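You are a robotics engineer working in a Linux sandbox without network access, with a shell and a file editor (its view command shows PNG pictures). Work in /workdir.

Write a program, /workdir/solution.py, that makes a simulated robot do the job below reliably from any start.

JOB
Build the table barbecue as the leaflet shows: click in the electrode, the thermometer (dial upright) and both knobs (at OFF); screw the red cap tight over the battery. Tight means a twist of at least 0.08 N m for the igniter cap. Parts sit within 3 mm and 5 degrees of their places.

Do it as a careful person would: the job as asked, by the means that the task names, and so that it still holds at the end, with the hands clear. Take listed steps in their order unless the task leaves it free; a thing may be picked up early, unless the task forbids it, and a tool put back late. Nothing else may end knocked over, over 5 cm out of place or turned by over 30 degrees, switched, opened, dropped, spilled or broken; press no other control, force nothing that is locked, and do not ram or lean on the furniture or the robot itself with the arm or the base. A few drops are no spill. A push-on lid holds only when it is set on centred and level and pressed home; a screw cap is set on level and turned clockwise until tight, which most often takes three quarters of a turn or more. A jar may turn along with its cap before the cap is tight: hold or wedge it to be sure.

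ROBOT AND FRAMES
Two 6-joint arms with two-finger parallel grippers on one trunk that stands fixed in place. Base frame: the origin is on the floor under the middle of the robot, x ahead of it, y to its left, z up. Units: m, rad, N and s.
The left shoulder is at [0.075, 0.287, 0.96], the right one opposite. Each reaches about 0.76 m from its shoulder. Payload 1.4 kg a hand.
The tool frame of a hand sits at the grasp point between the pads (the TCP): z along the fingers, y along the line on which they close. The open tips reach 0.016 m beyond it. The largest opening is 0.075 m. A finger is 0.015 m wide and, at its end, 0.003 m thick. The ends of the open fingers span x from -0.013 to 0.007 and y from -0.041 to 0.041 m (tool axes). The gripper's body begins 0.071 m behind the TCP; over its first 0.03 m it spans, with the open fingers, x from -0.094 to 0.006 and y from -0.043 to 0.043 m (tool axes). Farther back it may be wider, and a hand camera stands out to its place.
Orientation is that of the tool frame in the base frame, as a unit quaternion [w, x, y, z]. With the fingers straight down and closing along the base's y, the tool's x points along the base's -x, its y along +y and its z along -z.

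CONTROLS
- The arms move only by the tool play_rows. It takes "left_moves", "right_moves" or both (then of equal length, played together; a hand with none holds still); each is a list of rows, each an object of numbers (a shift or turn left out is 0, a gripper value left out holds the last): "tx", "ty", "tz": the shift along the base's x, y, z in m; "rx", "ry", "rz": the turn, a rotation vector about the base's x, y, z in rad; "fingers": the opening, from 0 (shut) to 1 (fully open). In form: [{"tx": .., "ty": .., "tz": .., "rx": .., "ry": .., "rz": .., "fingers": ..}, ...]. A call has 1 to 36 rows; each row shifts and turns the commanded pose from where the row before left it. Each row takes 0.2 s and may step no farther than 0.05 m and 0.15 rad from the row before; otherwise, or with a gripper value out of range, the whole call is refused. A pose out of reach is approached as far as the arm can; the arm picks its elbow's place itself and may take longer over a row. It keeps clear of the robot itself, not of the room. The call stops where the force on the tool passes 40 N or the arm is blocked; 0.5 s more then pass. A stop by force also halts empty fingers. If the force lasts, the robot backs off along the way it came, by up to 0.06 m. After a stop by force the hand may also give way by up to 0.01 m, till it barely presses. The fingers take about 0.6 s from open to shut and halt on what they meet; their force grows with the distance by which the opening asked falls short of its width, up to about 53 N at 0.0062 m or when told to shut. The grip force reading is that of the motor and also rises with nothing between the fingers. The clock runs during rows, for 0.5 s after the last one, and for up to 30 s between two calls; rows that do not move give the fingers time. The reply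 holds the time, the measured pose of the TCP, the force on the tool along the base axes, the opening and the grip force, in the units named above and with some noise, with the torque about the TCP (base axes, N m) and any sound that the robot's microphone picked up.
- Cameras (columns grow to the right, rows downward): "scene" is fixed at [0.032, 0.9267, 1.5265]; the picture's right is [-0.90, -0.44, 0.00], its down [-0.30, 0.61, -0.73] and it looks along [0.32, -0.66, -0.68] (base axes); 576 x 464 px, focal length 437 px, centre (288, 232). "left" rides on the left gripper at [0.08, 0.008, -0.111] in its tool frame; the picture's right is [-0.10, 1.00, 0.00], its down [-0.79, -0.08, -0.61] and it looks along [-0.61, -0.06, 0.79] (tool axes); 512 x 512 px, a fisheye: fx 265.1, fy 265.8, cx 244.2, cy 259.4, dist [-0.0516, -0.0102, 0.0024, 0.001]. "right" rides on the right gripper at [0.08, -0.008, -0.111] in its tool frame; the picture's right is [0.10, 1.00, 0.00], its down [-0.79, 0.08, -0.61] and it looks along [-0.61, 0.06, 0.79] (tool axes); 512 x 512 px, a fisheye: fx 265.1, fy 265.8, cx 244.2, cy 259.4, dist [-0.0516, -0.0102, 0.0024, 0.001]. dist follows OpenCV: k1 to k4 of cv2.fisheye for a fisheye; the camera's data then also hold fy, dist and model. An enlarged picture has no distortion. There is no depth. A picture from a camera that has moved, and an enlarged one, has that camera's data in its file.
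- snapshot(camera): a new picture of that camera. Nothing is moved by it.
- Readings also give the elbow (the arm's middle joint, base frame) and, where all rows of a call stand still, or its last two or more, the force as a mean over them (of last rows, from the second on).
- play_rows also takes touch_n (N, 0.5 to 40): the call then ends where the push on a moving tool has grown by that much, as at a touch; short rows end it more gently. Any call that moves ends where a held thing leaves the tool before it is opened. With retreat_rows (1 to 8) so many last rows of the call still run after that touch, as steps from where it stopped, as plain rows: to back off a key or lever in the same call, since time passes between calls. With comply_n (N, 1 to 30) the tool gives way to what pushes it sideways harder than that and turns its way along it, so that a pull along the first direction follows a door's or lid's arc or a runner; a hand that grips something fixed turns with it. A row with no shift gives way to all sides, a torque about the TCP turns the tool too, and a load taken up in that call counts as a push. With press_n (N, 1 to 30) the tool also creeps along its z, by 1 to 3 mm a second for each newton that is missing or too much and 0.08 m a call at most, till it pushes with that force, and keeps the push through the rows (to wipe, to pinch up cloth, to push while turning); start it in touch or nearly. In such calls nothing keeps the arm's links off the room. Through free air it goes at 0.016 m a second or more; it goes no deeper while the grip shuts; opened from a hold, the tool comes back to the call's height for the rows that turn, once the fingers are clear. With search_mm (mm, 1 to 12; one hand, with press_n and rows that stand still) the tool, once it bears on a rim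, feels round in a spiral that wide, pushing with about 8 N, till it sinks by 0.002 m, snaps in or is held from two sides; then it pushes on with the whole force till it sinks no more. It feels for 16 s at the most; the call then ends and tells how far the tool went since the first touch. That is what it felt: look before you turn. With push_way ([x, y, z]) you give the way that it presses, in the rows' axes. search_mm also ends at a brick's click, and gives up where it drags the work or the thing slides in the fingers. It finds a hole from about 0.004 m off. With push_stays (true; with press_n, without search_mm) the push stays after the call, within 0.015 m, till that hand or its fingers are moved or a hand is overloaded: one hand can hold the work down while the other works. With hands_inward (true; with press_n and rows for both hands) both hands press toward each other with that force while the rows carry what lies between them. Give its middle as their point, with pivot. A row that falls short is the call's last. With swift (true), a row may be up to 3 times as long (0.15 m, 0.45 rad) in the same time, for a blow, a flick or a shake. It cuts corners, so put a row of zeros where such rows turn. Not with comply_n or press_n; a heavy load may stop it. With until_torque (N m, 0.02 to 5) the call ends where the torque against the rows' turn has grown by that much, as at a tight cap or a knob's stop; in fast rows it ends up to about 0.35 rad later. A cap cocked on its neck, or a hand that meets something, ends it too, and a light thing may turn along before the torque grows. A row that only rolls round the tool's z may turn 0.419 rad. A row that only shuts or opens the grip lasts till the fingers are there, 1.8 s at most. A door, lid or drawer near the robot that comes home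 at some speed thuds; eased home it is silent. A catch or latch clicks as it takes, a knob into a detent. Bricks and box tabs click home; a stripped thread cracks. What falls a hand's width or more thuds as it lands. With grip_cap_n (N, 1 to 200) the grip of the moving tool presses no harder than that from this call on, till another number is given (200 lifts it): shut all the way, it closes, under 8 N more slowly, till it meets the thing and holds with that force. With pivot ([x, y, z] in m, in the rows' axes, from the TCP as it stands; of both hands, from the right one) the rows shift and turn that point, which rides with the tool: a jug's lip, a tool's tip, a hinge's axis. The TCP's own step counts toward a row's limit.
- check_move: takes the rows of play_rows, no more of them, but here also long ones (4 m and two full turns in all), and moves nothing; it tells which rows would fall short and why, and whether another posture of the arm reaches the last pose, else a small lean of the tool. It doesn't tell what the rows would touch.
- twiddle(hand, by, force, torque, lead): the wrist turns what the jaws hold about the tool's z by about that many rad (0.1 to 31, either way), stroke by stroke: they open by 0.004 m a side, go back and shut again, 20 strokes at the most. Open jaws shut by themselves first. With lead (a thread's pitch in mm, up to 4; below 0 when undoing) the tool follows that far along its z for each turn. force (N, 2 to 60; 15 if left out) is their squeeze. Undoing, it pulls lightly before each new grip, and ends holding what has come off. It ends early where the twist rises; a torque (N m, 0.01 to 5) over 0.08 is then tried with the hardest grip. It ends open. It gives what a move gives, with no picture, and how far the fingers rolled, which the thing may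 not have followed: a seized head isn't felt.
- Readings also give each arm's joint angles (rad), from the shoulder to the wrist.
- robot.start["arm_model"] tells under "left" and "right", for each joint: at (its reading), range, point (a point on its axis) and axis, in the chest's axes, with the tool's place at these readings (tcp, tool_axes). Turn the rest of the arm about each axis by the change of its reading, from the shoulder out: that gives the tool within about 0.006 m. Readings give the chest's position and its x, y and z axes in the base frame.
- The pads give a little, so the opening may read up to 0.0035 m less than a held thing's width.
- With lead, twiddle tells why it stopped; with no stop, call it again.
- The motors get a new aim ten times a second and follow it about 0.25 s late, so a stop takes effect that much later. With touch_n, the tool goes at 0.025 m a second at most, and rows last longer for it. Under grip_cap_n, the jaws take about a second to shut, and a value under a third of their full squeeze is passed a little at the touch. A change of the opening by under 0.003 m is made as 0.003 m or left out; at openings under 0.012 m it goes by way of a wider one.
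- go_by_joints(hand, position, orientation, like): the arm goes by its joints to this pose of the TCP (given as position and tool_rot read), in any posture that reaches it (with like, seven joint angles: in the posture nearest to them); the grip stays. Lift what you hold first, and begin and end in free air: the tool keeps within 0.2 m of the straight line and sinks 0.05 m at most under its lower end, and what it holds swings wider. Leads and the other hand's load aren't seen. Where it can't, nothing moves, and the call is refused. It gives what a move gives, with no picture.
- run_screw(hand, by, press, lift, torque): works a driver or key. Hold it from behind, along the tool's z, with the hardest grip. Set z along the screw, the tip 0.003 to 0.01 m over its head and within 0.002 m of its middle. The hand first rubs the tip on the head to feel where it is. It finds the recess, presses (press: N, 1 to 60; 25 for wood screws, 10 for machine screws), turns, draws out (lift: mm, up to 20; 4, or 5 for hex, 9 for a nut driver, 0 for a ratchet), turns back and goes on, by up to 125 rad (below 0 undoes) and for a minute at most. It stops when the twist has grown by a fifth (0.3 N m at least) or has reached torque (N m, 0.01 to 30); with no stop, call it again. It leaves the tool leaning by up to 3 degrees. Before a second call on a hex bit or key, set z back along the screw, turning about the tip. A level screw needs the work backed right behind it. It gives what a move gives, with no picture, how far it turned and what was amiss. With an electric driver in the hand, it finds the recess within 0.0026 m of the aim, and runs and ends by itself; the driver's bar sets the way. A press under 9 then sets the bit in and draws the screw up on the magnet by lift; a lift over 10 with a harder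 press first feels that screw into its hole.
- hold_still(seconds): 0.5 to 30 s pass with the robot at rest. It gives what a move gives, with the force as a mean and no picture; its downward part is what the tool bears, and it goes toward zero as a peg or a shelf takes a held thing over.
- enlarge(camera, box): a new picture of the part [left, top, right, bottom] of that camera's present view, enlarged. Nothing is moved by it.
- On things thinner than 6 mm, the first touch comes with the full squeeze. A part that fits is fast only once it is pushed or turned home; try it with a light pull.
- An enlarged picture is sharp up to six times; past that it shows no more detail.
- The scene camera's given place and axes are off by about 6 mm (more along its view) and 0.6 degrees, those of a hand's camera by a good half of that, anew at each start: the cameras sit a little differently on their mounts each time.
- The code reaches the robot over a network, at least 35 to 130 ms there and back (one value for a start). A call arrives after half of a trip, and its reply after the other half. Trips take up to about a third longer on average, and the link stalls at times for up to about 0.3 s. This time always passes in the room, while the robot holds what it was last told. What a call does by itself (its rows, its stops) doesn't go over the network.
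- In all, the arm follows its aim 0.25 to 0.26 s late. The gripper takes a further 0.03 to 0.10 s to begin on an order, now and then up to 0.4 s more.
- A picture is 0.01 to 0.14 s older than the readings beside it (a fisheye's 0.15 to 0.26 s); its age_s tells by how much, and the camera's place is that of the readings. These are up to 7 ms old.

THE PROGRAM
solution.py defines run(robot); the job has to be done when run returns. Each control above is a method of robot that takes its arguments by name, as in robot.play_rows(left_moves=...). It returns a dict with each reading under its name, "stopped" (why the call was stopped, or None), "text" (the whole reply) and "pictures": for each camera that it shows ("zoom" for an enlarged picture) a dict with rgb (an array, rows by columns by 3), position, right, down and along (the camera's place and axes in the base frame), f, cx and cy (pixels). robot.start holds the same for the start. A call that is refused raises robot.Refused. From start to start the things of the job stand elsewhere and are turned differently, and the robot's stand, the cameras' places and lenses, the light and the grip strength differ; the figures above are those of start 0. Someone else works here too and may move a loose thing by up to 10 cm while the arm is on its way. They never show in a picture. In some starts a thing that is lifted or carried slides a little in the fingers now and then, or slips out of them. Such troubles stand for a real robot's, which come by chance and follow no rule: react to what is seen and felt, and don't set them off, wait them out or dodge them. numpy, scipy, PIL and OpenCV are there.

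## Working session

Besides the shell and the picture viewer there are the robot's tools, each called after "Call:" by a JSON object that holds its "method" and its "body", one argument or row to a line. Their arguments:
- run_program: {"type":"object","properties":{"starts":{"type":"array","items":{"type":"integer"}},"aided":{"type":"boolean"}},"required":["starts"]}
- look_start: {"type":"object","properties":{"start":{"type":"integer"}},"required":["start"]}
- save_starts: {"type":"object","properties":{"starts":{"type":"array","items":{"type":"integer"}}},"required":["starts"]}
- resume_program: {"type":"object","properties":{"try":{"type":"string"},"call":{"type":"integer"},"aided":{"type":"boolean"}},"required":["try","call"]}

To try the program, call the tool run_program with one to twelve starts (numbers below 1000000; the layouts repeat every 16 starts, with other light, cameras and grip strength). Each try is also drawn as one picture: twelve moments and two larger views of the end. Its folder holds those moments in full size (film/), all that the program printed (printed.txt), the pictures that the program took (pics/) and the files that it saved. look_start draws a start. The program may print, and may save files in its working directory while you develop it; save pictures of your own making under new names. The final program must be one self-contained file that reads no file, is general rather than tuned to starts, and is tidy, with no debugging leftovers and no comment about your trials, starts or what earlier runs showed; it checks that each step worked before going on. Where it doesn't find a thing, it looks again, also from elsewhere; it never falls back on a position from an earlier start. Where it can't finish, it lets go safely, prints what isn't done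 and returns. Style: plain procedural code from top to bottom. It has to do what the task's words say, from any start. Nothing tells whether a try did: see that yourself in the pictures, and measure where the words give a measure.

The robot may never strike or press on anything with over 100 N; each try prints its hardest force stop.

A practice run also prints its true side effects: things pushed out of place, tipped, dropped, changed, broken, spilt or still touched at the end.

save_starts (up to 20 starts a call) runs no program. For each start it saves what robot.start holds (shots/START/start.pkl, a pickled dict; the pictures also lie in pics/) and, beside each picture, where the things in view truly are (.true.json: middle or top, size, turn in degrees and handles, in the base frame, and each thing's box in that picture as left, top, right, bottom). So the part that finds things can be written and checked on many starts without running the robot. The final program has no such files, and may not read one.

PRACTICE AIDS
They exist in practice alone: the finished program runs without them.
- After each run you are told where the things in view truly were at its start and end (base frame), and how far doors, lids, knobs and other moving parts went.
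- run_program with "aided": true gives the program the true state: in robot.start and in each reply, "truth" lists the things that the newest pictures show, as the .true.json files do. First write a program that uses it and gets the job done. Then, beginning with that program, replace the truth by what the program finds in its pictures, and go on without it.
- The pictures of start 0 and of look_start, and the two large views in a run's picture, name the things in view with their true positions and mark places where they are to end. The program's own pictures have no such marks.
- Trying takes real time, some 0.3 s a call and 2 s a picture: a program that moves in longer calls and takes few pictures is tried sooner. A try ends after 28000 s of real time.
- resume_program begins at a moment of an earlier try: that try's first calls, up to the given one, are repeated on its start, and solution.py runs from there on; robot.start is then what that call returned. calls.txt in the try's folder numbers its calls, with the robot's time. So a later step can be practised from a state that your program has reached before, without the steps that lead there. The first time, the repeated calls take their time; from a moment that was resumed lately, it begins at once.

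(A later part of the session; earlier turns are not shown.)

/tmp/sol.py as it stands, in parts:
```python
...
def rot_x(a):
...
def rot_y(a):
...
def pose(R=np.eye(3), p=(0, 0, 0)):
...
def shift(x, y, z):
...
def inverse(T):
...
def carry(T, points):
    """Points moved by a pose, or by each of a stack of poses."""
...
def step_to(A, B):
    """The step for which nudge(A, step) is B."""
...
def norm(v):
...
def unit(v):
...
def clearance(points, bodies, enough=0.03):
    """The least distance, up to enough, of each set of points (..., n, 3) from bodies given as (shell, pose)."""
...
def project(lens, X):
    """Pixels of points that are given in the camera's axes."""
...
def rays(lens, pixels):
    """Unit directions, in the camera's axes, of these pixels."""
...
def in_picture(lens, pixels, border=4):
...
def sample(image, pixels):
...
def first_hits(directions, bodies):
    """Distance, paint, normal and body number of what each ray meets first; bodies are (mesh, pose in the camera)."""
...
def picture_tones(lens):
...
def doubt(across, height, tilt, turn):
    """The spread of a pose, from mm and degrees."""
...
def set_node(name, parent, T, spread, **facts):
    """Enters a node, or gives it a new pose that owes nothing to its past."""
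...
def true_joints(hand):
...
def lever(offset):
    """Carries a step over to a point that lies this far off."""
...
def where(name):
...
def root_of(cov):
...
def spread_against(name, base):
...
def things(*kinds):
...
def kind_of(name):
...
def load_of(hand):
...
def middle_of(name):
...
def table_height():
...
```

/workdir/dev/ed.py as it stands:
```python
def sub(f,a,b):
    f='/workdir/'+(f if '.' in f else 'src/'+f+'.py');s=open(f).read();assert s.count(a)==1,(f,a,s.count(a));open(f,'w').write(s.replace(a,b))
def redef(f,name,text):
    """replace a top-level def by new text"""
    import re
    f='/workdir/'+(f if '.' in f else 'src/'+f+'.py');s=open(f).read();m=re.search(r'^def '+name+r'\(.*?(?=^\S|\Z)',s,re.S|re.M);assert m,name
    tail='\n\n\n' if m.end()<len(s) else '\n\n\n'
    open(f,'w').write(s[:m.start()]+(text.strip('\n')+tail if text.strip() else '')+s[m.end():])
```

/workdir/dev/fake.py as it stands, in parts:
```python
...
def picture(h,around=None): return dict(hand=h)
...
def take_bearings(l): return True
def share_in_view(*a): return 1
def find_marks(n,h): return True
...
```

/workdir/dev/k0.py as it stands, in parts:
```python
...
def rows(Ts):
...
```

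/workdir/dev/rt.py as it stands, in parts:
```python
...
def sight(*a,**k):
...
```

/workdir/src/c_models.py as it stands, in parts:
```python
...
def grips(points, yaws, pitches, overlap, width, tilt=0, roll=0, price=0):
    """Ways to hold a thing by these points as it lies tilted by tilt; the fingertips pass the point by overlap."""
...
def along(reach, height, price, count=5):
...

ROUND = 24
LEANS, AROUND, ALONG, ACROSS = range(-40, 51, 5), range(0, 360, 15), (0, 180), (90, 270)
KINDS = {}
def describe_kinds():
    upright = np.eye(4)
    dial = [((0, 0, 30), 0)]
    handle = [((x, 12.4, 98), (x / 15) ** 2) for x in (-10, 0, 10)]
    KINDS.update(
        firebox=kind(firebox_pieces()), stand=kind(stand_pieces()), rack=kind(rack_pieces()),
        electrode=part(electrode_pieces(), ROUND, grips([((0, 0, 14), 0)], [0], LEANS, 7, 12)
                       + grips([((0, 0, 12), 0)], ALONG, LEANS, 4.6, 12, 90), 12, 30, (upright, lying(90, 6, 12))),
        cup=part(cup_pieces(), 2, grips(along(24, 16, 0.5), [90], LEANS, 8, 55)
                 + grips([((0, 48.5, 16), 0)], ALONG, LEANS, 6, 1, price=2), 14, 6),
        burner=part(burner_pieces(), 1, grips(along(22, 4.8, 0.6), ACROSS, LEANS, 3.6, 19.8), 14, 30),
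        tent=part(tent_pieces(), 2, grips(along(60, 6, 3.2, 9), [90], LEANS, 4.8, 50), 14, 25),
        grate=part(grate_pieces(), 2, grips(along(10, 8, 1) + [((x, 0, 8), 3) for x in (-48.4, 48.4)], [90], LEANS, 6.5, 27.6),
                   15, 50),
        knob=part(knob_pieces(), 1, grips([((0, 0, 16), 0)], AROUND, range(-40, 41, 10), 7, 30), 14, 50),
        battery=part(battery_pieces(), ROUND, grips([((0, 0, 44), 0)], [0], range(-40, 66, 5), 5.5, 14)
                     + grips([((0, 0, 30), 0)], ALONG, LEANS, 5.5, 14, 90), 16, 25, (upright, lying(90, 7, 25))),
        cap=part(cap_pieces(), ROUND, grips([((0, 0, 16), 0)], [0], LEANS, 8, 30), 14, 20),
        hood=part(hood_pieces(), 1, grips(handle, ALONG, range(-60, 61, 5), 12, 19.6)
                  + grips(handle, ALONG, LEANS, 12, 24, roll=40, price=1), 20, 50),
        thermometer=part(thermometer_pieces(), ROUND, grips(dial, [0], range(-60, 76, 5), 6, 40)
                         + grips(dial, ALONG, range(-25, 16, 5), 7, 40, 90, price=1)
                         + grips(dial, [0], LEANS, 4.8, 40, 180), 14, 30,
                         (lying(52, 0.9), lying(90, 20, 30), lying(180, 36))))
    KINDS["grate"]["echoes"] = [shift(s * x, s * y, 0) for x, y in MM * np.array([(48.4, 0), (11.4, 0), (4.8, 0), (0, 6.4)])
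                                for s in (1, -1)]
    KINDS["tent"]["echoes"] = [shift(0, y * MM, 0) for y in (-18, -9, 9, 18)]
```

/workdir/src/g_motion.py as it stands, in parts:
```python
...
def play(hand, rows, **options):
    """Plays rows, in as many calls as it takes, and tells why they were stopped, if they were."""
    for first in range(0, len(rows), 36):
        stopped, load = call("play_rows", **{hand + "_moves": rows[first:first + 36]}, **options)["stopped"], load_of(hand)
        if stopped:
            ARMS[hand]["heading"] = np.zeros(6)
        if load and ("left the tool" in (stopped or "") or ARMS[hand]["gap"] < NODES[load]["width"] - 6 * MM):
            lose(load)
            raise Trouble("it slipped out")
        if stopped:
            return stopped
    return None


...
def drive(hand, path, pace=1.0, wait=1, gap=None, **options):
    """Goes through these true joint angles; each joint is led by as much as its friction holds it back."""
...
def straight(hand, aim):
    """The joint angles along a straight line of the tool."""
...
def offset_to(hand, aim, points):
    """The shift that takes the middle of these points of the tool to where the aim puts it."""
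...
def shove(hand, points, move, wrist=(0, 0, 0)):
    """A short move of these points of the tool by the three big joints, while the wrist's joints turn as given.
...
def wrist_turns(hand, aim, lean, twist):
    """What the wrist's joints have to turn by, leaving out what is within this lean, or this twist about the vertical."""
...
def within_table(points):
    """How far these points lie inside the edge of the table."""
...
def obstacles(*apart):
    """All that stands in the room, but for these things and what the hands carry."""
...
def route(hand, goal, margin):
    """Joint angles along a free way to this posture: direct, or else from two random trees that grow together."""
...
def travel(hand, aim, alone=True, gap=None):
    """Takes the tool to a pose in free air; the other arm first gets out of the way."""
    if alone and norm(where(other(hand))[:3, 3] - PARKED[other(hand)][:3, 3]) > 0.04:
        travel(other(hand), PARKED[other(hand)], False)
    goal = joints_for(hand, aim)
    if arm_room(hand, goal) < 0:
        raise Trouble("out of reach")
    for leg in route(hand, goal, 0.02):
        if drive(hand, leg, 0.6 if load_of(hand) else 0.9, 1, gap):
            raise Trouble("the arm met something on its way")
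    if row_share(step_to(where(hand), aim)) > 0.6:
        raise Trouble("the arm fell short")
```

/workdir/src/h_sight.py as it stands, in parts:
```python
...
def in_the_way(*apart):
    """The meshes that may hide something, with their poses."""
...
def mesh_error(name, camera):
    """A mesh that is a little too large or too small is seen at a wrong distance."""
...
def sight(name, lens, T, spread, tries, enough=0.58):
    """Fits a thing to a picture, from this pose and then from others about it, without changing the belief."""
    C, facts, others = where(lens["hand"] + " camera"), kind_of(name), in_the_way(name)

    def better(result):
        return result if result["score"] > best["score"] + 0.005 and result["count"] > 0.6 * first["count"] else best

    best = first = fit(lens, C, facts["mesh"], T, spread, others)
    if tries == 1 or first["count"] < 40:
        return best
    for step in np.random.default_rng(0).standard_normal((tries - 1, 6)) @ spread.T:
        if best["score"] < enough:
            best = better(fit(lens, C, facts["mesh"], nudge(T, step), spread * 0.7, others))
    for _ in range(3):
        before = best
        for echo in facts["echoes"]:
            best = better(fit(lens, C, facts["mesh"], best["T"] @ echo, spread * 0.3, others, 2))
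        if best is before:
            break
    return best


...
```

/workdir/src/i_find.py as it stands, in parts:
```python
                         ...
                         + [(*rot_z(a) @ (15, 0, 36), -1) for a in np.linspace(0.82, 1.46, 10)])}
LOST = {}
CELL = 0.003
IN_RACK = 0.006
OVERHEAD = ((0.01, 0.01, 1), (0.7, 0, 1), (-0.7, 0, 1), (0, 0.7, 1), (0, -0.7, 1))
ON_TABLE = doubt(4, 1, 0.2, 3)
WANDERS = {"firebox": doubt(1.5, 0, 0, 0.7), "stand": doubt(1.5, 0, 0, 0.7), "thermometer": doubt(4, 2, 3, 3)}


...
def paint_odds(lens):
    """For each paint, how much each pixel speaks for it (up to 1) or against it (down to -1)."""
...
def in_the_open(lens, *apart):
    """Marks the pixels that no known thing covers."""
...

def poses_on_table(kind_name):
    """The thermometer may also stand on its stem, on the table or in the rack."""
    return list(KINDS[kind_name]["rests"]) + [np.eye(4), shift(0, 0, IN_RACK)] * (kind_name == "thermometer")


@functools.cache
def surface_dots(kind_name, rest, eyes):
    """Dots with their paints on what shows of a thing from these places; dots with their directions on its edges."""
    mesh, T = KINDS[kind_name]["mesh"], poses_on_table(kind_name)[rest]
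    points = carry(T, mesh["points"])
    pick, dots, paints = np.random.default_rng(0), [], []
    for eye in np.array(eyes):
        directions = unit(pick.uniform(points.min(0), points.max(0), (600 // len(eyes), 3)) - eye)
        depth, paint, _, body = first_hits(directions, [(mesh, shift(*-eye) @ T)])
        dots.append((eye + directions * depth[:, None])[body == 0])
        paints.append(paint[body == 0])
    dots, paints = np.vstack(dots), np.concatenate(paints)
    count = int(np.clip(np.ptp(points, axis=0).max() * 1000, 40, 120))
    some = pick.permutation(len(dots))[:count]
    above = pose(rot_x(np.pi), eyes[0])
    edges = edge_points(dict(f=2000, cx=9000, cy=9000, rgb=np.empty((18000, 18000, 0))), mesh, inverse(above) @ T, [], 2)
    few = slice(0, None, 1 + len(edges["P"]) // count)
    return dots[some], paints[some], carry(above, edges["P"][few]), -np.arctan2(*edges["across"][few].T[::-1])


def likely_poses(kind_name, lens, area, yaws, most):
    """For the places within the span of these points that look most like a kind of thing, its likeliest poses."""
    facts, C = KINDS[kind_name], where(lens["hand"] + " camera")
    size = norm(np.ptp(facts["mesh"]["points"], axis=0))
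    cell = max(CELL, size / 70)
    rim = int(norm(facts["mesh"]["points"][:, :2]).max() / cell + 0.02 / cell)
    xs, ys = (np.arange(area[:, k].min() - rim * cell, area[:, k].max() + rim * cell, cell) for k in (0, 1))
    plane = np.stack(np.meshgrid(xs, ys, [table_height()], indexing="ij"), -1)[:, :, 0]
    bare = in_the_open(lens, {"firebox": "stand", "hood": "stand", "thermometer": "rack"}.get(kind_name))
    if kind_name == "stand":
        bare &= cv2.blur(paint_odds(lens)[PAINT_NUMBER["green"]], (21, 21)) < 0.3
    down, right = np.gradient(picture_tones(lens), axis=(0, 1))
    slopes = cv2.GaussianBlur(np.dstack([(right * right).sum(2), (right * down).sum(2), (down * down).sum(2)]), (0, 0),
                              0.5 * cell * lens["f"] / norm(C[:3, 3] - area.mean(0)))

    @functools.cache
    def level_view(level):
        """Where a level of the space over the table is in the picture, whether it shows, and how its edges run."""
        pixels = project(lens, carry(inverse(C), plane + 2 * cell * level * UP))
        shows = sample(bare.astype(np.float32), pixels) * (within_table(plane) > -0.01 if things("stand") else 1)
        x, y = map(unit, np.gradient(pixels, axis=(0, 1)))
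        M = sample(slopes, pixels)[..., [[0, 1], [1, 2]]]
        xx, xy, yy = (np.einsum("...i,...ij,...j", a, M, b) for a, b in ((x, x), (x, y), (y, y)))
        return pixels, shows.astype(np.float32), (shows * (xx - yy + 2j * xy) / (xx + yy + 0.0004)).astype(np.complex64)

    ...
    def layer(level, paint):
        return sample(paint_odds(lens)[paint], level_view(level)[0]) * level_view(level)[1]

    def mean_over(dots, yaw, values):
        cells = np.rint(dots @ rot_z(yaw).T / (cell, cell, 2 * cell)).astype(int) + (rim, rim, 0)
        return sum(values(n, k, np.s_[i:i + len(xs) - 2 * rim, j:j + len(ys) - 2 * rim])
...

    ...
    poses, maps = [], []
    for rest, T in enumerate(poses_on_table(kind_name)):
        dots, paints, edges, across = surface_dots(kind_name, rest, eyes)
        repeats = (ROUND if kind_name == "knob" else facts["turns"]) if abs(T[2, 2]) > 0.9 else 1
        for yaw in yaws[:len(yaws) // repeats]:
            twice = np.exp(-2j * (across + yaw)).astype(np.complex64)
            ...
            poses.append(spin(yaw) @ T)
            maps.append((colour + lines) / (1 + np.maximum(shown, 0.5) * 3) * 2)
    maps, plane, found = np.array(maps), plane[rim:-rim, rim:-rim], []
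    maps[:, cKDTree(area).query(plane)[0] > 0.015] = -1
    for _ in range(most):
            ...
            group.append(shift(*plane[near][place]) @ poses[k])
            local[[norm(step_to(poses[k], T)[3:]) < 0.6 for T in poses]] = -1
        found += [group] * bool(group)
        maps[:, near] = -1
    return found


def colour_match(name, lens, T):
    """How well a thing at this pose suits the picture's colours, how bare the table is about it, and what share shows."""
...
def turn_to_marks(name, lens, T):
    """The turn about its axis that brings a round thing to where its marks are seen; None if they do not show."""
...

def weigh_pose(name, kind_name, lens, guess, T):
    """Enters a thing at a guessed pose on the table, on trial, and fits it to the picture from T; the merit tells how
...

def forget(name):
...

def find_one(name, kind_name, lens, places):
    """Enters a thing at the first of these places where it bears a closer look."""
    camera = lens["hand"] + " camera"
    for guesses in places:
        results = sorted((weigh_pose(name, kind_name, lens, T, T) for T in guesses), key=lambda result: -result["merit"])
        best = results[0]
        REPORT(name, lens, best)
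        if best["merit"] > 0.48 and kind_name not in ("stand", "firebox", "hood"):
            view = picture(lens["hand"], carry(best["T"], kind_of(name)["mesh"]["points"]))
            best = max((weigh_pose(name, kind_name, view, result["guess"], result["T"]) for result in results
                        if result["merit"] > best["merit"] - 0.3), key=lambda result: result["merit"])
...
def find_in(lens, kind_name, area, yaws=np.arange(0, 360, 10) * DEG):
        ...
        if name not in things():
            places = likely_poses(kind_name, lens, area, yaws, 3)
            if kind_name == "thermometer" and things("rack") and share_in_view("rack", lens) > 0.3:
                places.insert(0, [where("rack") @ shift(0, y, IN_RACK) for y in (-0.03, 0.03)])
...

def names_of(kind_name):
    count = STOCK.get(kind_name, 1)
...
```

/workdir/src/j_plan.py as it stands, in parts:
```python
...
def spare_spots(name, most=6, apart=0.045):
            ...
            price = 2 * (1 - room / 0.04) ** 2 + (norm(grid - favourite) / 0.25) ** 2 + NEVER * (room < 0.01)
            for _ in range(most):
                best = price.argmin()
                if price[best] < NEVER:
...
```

```bash
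cd /workdir; python - <<'E'
exec(open('dev/ed.py').read())
# ---- models
sub('c_models','grips(along(60, 6, 3.2, 9), [90], LEANS, 4.8, 50)','grips(along(68, 6, 4.1, 11), [90], LEANS, 4.8, 50)')
sub('c_models','''ROUND = 24
''','''# where a thing can be pinched whichever way up it lies: the points, the axis of the jaws (None: across a round
# thing), the width and how far the fingertips pass the point
PINCHES = {"electrode": [([((0, 0, 12), 0)], None, 12, 4.6)], "battery": [([((0, 0, 25), 0)], None, 14, 5.5)],
           "cap": [([((0, 0, 12), 0)], None, 30, 7)], "knob": [([((0, 0, 15), 0)], None, 33, 7)],
           "thermometer": [([((0, 0, 30), 0)], None, 40, 4.8)],
           "cup": [(along(34, 13, 0.5), 0, 55, 6), ([((x, y, 11), 0) for x in (-26, 26) for y in (-15, 0, 15)], 2, 22.6, 6)],
           "burner": [(along(22, 4.8, 0.6), 0, 19.8, 3.6), (along(22, 10.6, 0.6), 2, 21.2, 5)],
           "tent": [(along(60, 5, 1.5), 0, 50, 3.5)]}
ROUND = 24
''')
# ---- motion
redef('g_motion','lower','''
def lower(hand, aim, points, stride=0.0025, up=UP):
    """Goes down in short strides that also take out the drift, till it is at the aim or comes to rest on something.

    The wrist, which sticks most, is kept still over the first of them."""
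    arm, stalls, behind, spent = ARMS[hand], 0, 0.0, np.zeros(3)
    free, start = arm["force"] @ up + 3, -offset_to(hand, aim, points) @ up
    while stalls < 2 and arm["force"] @ up < free + 4:
        move = offset_to(hand, aim, points)
        height = -move @ up
        if height < 0.7 * MM:
            return
        down = min(stride, height + 0.5 * MM)
        aside = (np.clip(spent + 0.6 * (move + height * up), -3 * MM, 3 * MM) - spent) * (stalls == 0)
        spent += aside
        level = shift(*(height - down) * up) @ aim
        wrist = wrist_turns(hand, level, 3 * DEG, 2 * DEG)
        bend = (straight(hand, level)[-1] - true_joints(hand))[3]
        if not wrist[0] and bend * arm["heading"][3] > 0 and height < start - 7 * MM:
            wrist[0] = np.clip(bend, -4.5 * down, 4.5 * down)
        shove(hand, points, aside - down * up, wrist)
        sunk = height + offset_to(hand, aim, points) @ up
        stalls = stalls + 1 if sunk < 0.4 * down else 0
        behind = max(behind + down - sunk, 0) * (sunk < 0.8 * down)
        if not behind:
            free = arm["force"] @ up
    if behind > 2 * MM:
        shove(hand, points, (behind - 2 * MM) * up)
''')
sub('g_motion','''    for leg in route(hand, goal, 0.02):
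        if drive(hand, leg, 0.6 if load_of(hand) else 0.9, 1, gap):
''','''    legs = route(hand, goal, 0.02)
    for leg in legs:
        if drive(hand, leg, 0.6 if load_of(hand) else 0.9, 3 if leg is legs[-1] else 1, gap):
''')
sub('g_motion','''            lose(load)
''','''            lose(load, True)
''')
# ---- sight
redef('h_sight','share_in_view','''
def share_in_view(name, lens, meshes=None):
    """How much of a thing is in the picture and not behind these meshes, or else behind anything."""
    back, dots = inverse(where(lens["hand"] + " camera")), kind_of(name)["shell"]["dots"]
    X = carry(back @ where(name), dots[::1 + len(dots) // 60])
    depth = first_hits(unit(X), [(mesh, back @ T) for mesh, T in meshes or in_the_way(name)])[0]
    return np.mean(in_picture(lens, project(lens, X)) & (X[:, 2] > 0) & (depth > norm(X) - 5 * MM))
''')
# ---- finding
sub('i_find','''LOST = {}
''','''LOST = {}
FALLEN = set()
''')
sub('i_find','''ON_TABLE = doubt(4, 1, 0.2, 3)
''','''ON_TABLE = doubt(4, 1, 0.2, 3)
ASKEW = doubt(3, 3, 4, 4)
''')
redef('i_find','poses_on_table','''
def unexplained(lens):
    """The distance of what is known to be in each pixel, the odds of each paint beyond those of the paint that is
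    known to be there, and where the known things have no edge."""
    C, (height, width) = where(lens["hand"] + " camera"), lens["rgb"].shape[:2]
    directions = rays(lens, np.stack(np.meshgrid(np.arange(1, width, 2), np.arange(1, height, 2)), -1))
    bodies = [(mesh, inverse(C) @ T) for mesh, T in in_the_way()]
    hits = [first_hits(rows.reshape(-1, 3), bodies)[:3] for rows in np.array_split(directions, 16)]
    depth, paint, normal = (np.concatenate(parts).reshape(*directions.shape[:2], -1) for parts in zip(*hits))
    marks = np.dstack([normal, paint, np.log(depth) * 10]).astype(np.float32)
    edges = (cv2.dilate(marks, np.ones((3, 3))) - cv2.erode(marks, np.ones((3, 3)))).max(2) > 0.6
    depth, paint, plain = (v.repeat(2, 0).repeat(2, 1) for v in (depth[..., 0], paint[..., 0], ~edges))
    odds = paint_odds(lens)
    return depth.astype(np.float32), np.maximum(odds - np.take_along_axis(odds, paint[None], 0).clip(0), -1), plain


def is_round(kind_name):
    return KINDS[kind_name]["turns"] == ROUND or kind_name == "knob"


@functools.cache
def poses_on_table(kind_name, fallen):
    """The thermometer may also stand on its stem, on the table or in the rack; what has fallen may lie any way up."""
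    facts = KINDS[kind_name]
    if not fallen:
        return list(facts["rests"]) + [np.eye(4), shift(0, 0, IN_RACK)] * (kind_name == "thermometer")
    rolls = range(0 if is_round(kind_name) or facts["turns"] == 2 else -150, 181, 30)
    turns = [rot_x(pitch * DEG) @ rot_y(roll * DEG) for roll in rolls for pitch in (0, -25, 25, -50, 50)
             if not (is_round(kind_name) and pitch or kind_name in ("grate", "hood") and abs(roll) > 60)]
    spans = [facts["mesh"]["points"] @ R.T for R in turns]
    return [pose(R, -span.min(0) - np.ptp(span, axis=0) * (0.5, 0.5, 0)) for R, span in zip(turns, spans)]
''')
sub('i_find','def surface_dots(kind_name, rest, eyes):','def surface_dots(kind_name, fallen, rest, eyes):')
sub('i_find','poses_on_table(kind_name)[rest]','poses_on_table(kind_name, fallen)[rest]')
sub('i_find','np.ptp(points, axis=0).max() * 1000, 40, 120))','np.ptp(points, axis=0).max() * 1000, 40, 70 if fallen else 120))')
sub('i_find','''def likely_poses(kind_name, lens, area, yaws, most):
    """For the places within the span of these points that look most like a kind of thing, its likeliest poses."""
    facts, C = KINDS[kind_name], where(lens["hand"] + " camera")
    size = norm(np.ptp(facts["mesh"]["points"], axis=0))
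    cell = max(CELL, size / 70)
    rim = int(norm(facts["mesh"]["points"][:, :2]).max() / cell + 0.02 / cell)
    xs, ys = (np.arange(area[:, k].min() - rim * cell, area[:, k].max() + rim * cell, cell) for k in (0, 1))
    plane = np.stack(np.meshgrid(xs, ys, [table_height()], indexing="ij"), -1)[:, :, 0]
    bare = in_the_open(lens, {"firebox": "stand", "hood": "stand", "thermometer": "rack"}.get(kind_name))
    if kind_name == "stand":
        bare &= cv2.blur(paint_odds(lens)[PAINT_NUMBER["green"]], (21, 21)) < 0.3
    down, right = np.gradient(picture_tones(lens), axis=(0, 1))
''','''def likely_poses(kind_name, lens, area, yaws, news=None):
    """For the three places among these level points that look most like a kind of thing, how much they do so and its
    likeliest poses there. What has fallen is sought among the known things, by the news in the picture."""
    facts, C, fallen = KINDS[kind_name], where(lens["hand"] + " camera"), news is not None
    size = norm(np.ptp(facts["mesh"]["points"], axis=0))
    cell = max(CELL, size / (40 if fallen else 70))
    rim = 2 + int(norm(carry(np.array(poses_on_table(kind_name, fallen)), facts["mesh"]["points"])[..., :2]).max() / cell)
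    xs, ys = (np.arange(area[:, k].min() - rim * cell, area[:, k].max() + (rim + 1) * cell, cell) for k in (0, 1))
    plane = np.stack(np.meshgrid(xs, ys, area[:1, 2], indexing="ij"), -1)[:, :, 0]
    if fallen:
        depth, odds, plain = news
    else:
        bare = in_the_open(lens, {"firebox": "stand", "hood": "stand", "thermometer": "rack"}.get(kind_name))
        if kind_name == "stand":
            bare &= cv2.blur(paint_odds(lens)[PAINT_NUMBER["green"]], (21, 21)) < 0.3
        depth, odds, plain = bare * np.float32(9), paint_odds(lens), np.ones_like(bare)
    down, right = np.gradient(picture_tones(lens), axis=(0, 1)) * plain[..., None]
''')
sub('i_find','''        pixels = project(lens, carry(inverse(C), plane + 2 * cell * level * UP))
        shows = sample(bare.astype(np.float32), pixels) * (within_table(plane) > -0.01 if things("stand") else 1)
''','''        X = carry(inverse(C), plane + 2 * cell * level * UP)
        pixels = project(lens, X)
        shows = in_picture(lens, pixels) & (sample(depth, pixels) > (norm(X) - 0.02 if fallen else 4.5))
        shows &= within_table(plane) > -0.01 if things("stand") else True
''')
sub('i_find','sample(paint_odds(lens)[paint], level_view(level)[0])','sample(odds[paint], level_view(level)[0])')
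sub('i_find','''    for rest, T in enumerate(poses_on_table(kind_name)):
        dots, paints, edges, across = surface_dots(kind_name, rest, eyes)
        repeats = (ROUND if kind_name == "knob" else facts["turns"]) if abs(T[2, 2]) > 0.9 else 1
''','''    for rest, T in enumerate(poses_on_table(kind_name, fallen)):
        dots, paints, edges, across = surface_dots(kind_name, fallen, rest, eyes)
        repeats = (ROUND if is_round(kind_name) else facts["turns"]) if abs(T[2, 2]) > 0.99 else 1
''')
sub('i_find','''    maps, plane, found = np.array(maps), plane[rim:-rim, rim:-rim], []
''','''    maps, poses, plane, found = np.array(maps), np.array(poses), plane[rim:-rim, rim:-rim], []
''')
sub('i_find','    for _ in range(most):\n        top','    for _ in range(3):\n        top')
sub('i_find','''            local[[norm(step_to(poses[k], T)[3:]) < 0.6 for T in poses]] = -1
        found += [group] * bool(group)
''','''            local[(poses[:, :3, :3] * poses[k, :3, :3]).sum((1, 2)) > 1 + 2 * np.cos(0.6)] = -1
        found += [(top, group)] * bool(group)
''')
redef('i_find','weigh_pose','''
def weigh_pose(name, kind_name, lens, guess, T, fallen):
    """Enters a thing at a guessed pose, on trial, and fits it to the picture from T; the merit tells how much it looks
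    like it. Unless it has fallen it is taken to stand on the table."""
    camera = lens["hand"] + " camera"
    leaning = 3.0 if kind_name == "thermometer" else 0.05
    set_node(name, "table", inverse(where("table")) @ (T if fallen else guess),
             doubt(40, 40, 40, 40) if fallen else doubt(40, 0.3 + leaning / 4, leaning, 30), kind=kind_name,
             wander=ASKEW if fallen else WANDERS.get(kind_name, ON_TABLE), seat=None)
    size = norm(np.ptp(kind_of(name)["mesh"]["points"], axis=0))
    if fallen:
        middle = middle_of(name)
        ray = np.r_[0.04 * (middle - where(camera)[:3, 3]), 0, 0, 0]
        spread = root_of((lambda A: A @ A.T)(np.c_[lever(T[:3, 3] - middle) @ doubt(2 + 12 * size, 2, 9, 5), ray]))
        result = sight(name, lens, sight(name, lens, T, spread, 3, 0.62)["T"], 0.6 * spread, 2, 0.7)
    else:
        slant = np.diag([0, 0, 1, 1, 1, 0]) @ lever(T[:3, 3] - where("table")[:3, 3]) @ spread_against("table", camera)
        spread = np.c_[slant, doubt(2 + 12 * size, 0.5 + leaning / 4, leaning, 4), mesh_error(name, camera)]
        spread = root_of(spread @ spread.T)
        result = sight(name, lens, T, spread, 12 if norm(slant[3]) > DEG else 3, 0.62)
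    turn = turn_to_marks(name, lens, result["T"]) if kind_name in MARKS and "box" in lens else None
    if turn is not None:
        T = result["T"] @ turn
        NODES[name]["T"] = NODES[name]["T"] @ turn
        result = sight(name, lens, T, 0.5 * spread + np.outer(np.r_[0, 0, 0, T[:3, 2]], np.r_[0, 0, 0, T[:3, 2]]) * 2 * DEG, 1)
    colour, bare, shown = colour_match(name, lens, result["T"])
    enough = shown > (0.5 if fallen else np.interp(size, (0.15, 0.25), (0.8, 0.55)))
    return dict(result, colour=colour, bare=bare, shown=shown, guess=guess, entered=NODES[name]["T"],
                merit=(result["score"] + 0.4 * colour + 0.3 * min(bare, 0)) * enough)
''')
redef('i_find','lose','''
def lose(name, fallen=False):
    """Gives up what was known of a thing, but for the place about which to look for it."""
    LOST[name] = middle_of(name) * (1, 1, 0) + (table_height() + 0.02) * UP
    FALLEN.update([name] * fallen)
    forget(name)
''')
sub('i_find','''def find_one(name, kind_name, lens, places):
    """Enters a thing at the first of these places where it bears a closer look."""
    camera = lens["hand"] + " camera"
    for guesses in places:
        results = sorted((weigh_pose(name, kind_name, lens, T, T) for T in guesses), key=lambda result: -result["merit"])
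        best = results[0]
''','''def find_one(name, kind_name, lens, places, fallen=False):
    """Enters a thing at the first of these places where it bears a closer look."""
    camera = lens["hand"] + " camera"
    weighed = (sorted((weigh_pose(name, kind_name, lens, T, T, fallen) for T in guesses), key=lambda result: -result["merit"])
               for guesses in places)
    for results in sorted(weighed, key=lambda results: -results[0]["merit"]) if fallen else weighed:
        best = results[0]
''')
sub('i_find','result["guess"], result["T"]) for result in results','result["guess"], result["T"], fallen) for result in results')
sub('i_find','''            places = likely_poses(kind_name, lens, area, yaws, 3)
''','''            places = [group for _, group in likely_poses(kind_name, lens, area, yaws)]
''')
sub('i_find','''def names_of(kind_name):''','''def find_fallen(name, lens, area):
    """Enters a thing that lies any way up over these points of the table, on it or on top of other things."""
    kind_name, news, bodies, places = name.split()[0], unexplained(lens), obstacles(), []
    reach = norm(np.ptp(KINDS[kind_name]["mesh"]["points"], axis=0)) / 3
    bodies = [(kind_of(thing)["shell"], where(thing)) for thing in things()]
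    for height in (0, 0.03, 0.065, 0.1):
        level = (area + height * UP)[(clearance(area[:, None] + (height - 0.01) * UP, bodies, 1) < reach) | (height == 0)]
        if len(level):
            places += likely_poses(kind_name, lens, level, np.arange(0, 360, 10) * DEG, news)
    places = [group for _, group in sorted(places, key=lambda place: -place[0])[:5]]
    if find_one(name, kind_name, lens, places, True):
        FALLEN.add(name)


def names_of(kind_name):''')
sub('i_find',"kind_name, news, bodies, places = name.split()[0], unexplained(lens), obstacles(), []","kind_name, news, places = name.split()[0], unexplained(lens), []")
E
ls runs/040_start35/ov | awk -F. '$2=="png" && $1>160 && $1<200' | tr '\n' ' '; ls runs/041_start36/ov | awk -F. '$2=="png" && $1>258 && $1<310' | tr '\n' ' '; grep -h -E "TRUE|LOSE|SEARCH" runs/040_start35/log.txt runs/041_start36/log.txt | head -20
```

```text
0164.png 0169.png 0170.png 0171.png 0173.png 0174.png 0176.png 0177.png 0179.png 0181.png 0183.png 0184.png 0186.png 0187.png 0189.png 0192.png 0193.png 0195.png 0196.png 0197.png 0199.png 0263.png 0268.png 0269.png 0271.png 0273.png 0276.png 0277.png 0279.png 0286.png 0295.png 0296.png 0297.png 0299.png 0300.png 0304.png 0308.png   63   129  LOSE electrode
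  69   139 SEARCH ['firebox', 'electrode']
 166   279   LOSE cup
 167   280 SEARCH ['firebox', 'cup']
 170   282  LOSE battery
 215   364  LOSE battery
 268   468 SEARCH ['firebox', 'cup']
 317   558  LOSE battery
 366   651 SEARCH ['firebox', 'cup']
 375   669  LOSE battery
 453   823 SEARCH ['firebox', 'cup']
 503   916  LOSE battery
 552  1012 SEARCH ['firebox', 'cup']
 648  1199 SEARCH ['firebox', 'cup']
 686  1275  LOSE battery
 735  1371 SEARCH ['firebox', 'cup']
 744  1388  LOSE battery
 263   399   LOSE burner 1
 264   402 SEARCH ['firebox']
 286   446   LOSE burner 2
```

```bash
cd /workdir; wc -l src/*.py
```

```text
   108 src/a_base.py
   110 src/b_mesh.py
   245 src/c_models.py
   192 src/d_fit.py
    85 src/e_arm.py
   225 src/f_world.py
   275 src/g_motion.py
   159 src/h_sight.py
   418 src/i_find.py
   234 src/j_plan.py
   248 src/k_handle.py
    98 src/l_turn.py
   197 src/m_job.py
  2594 total
```

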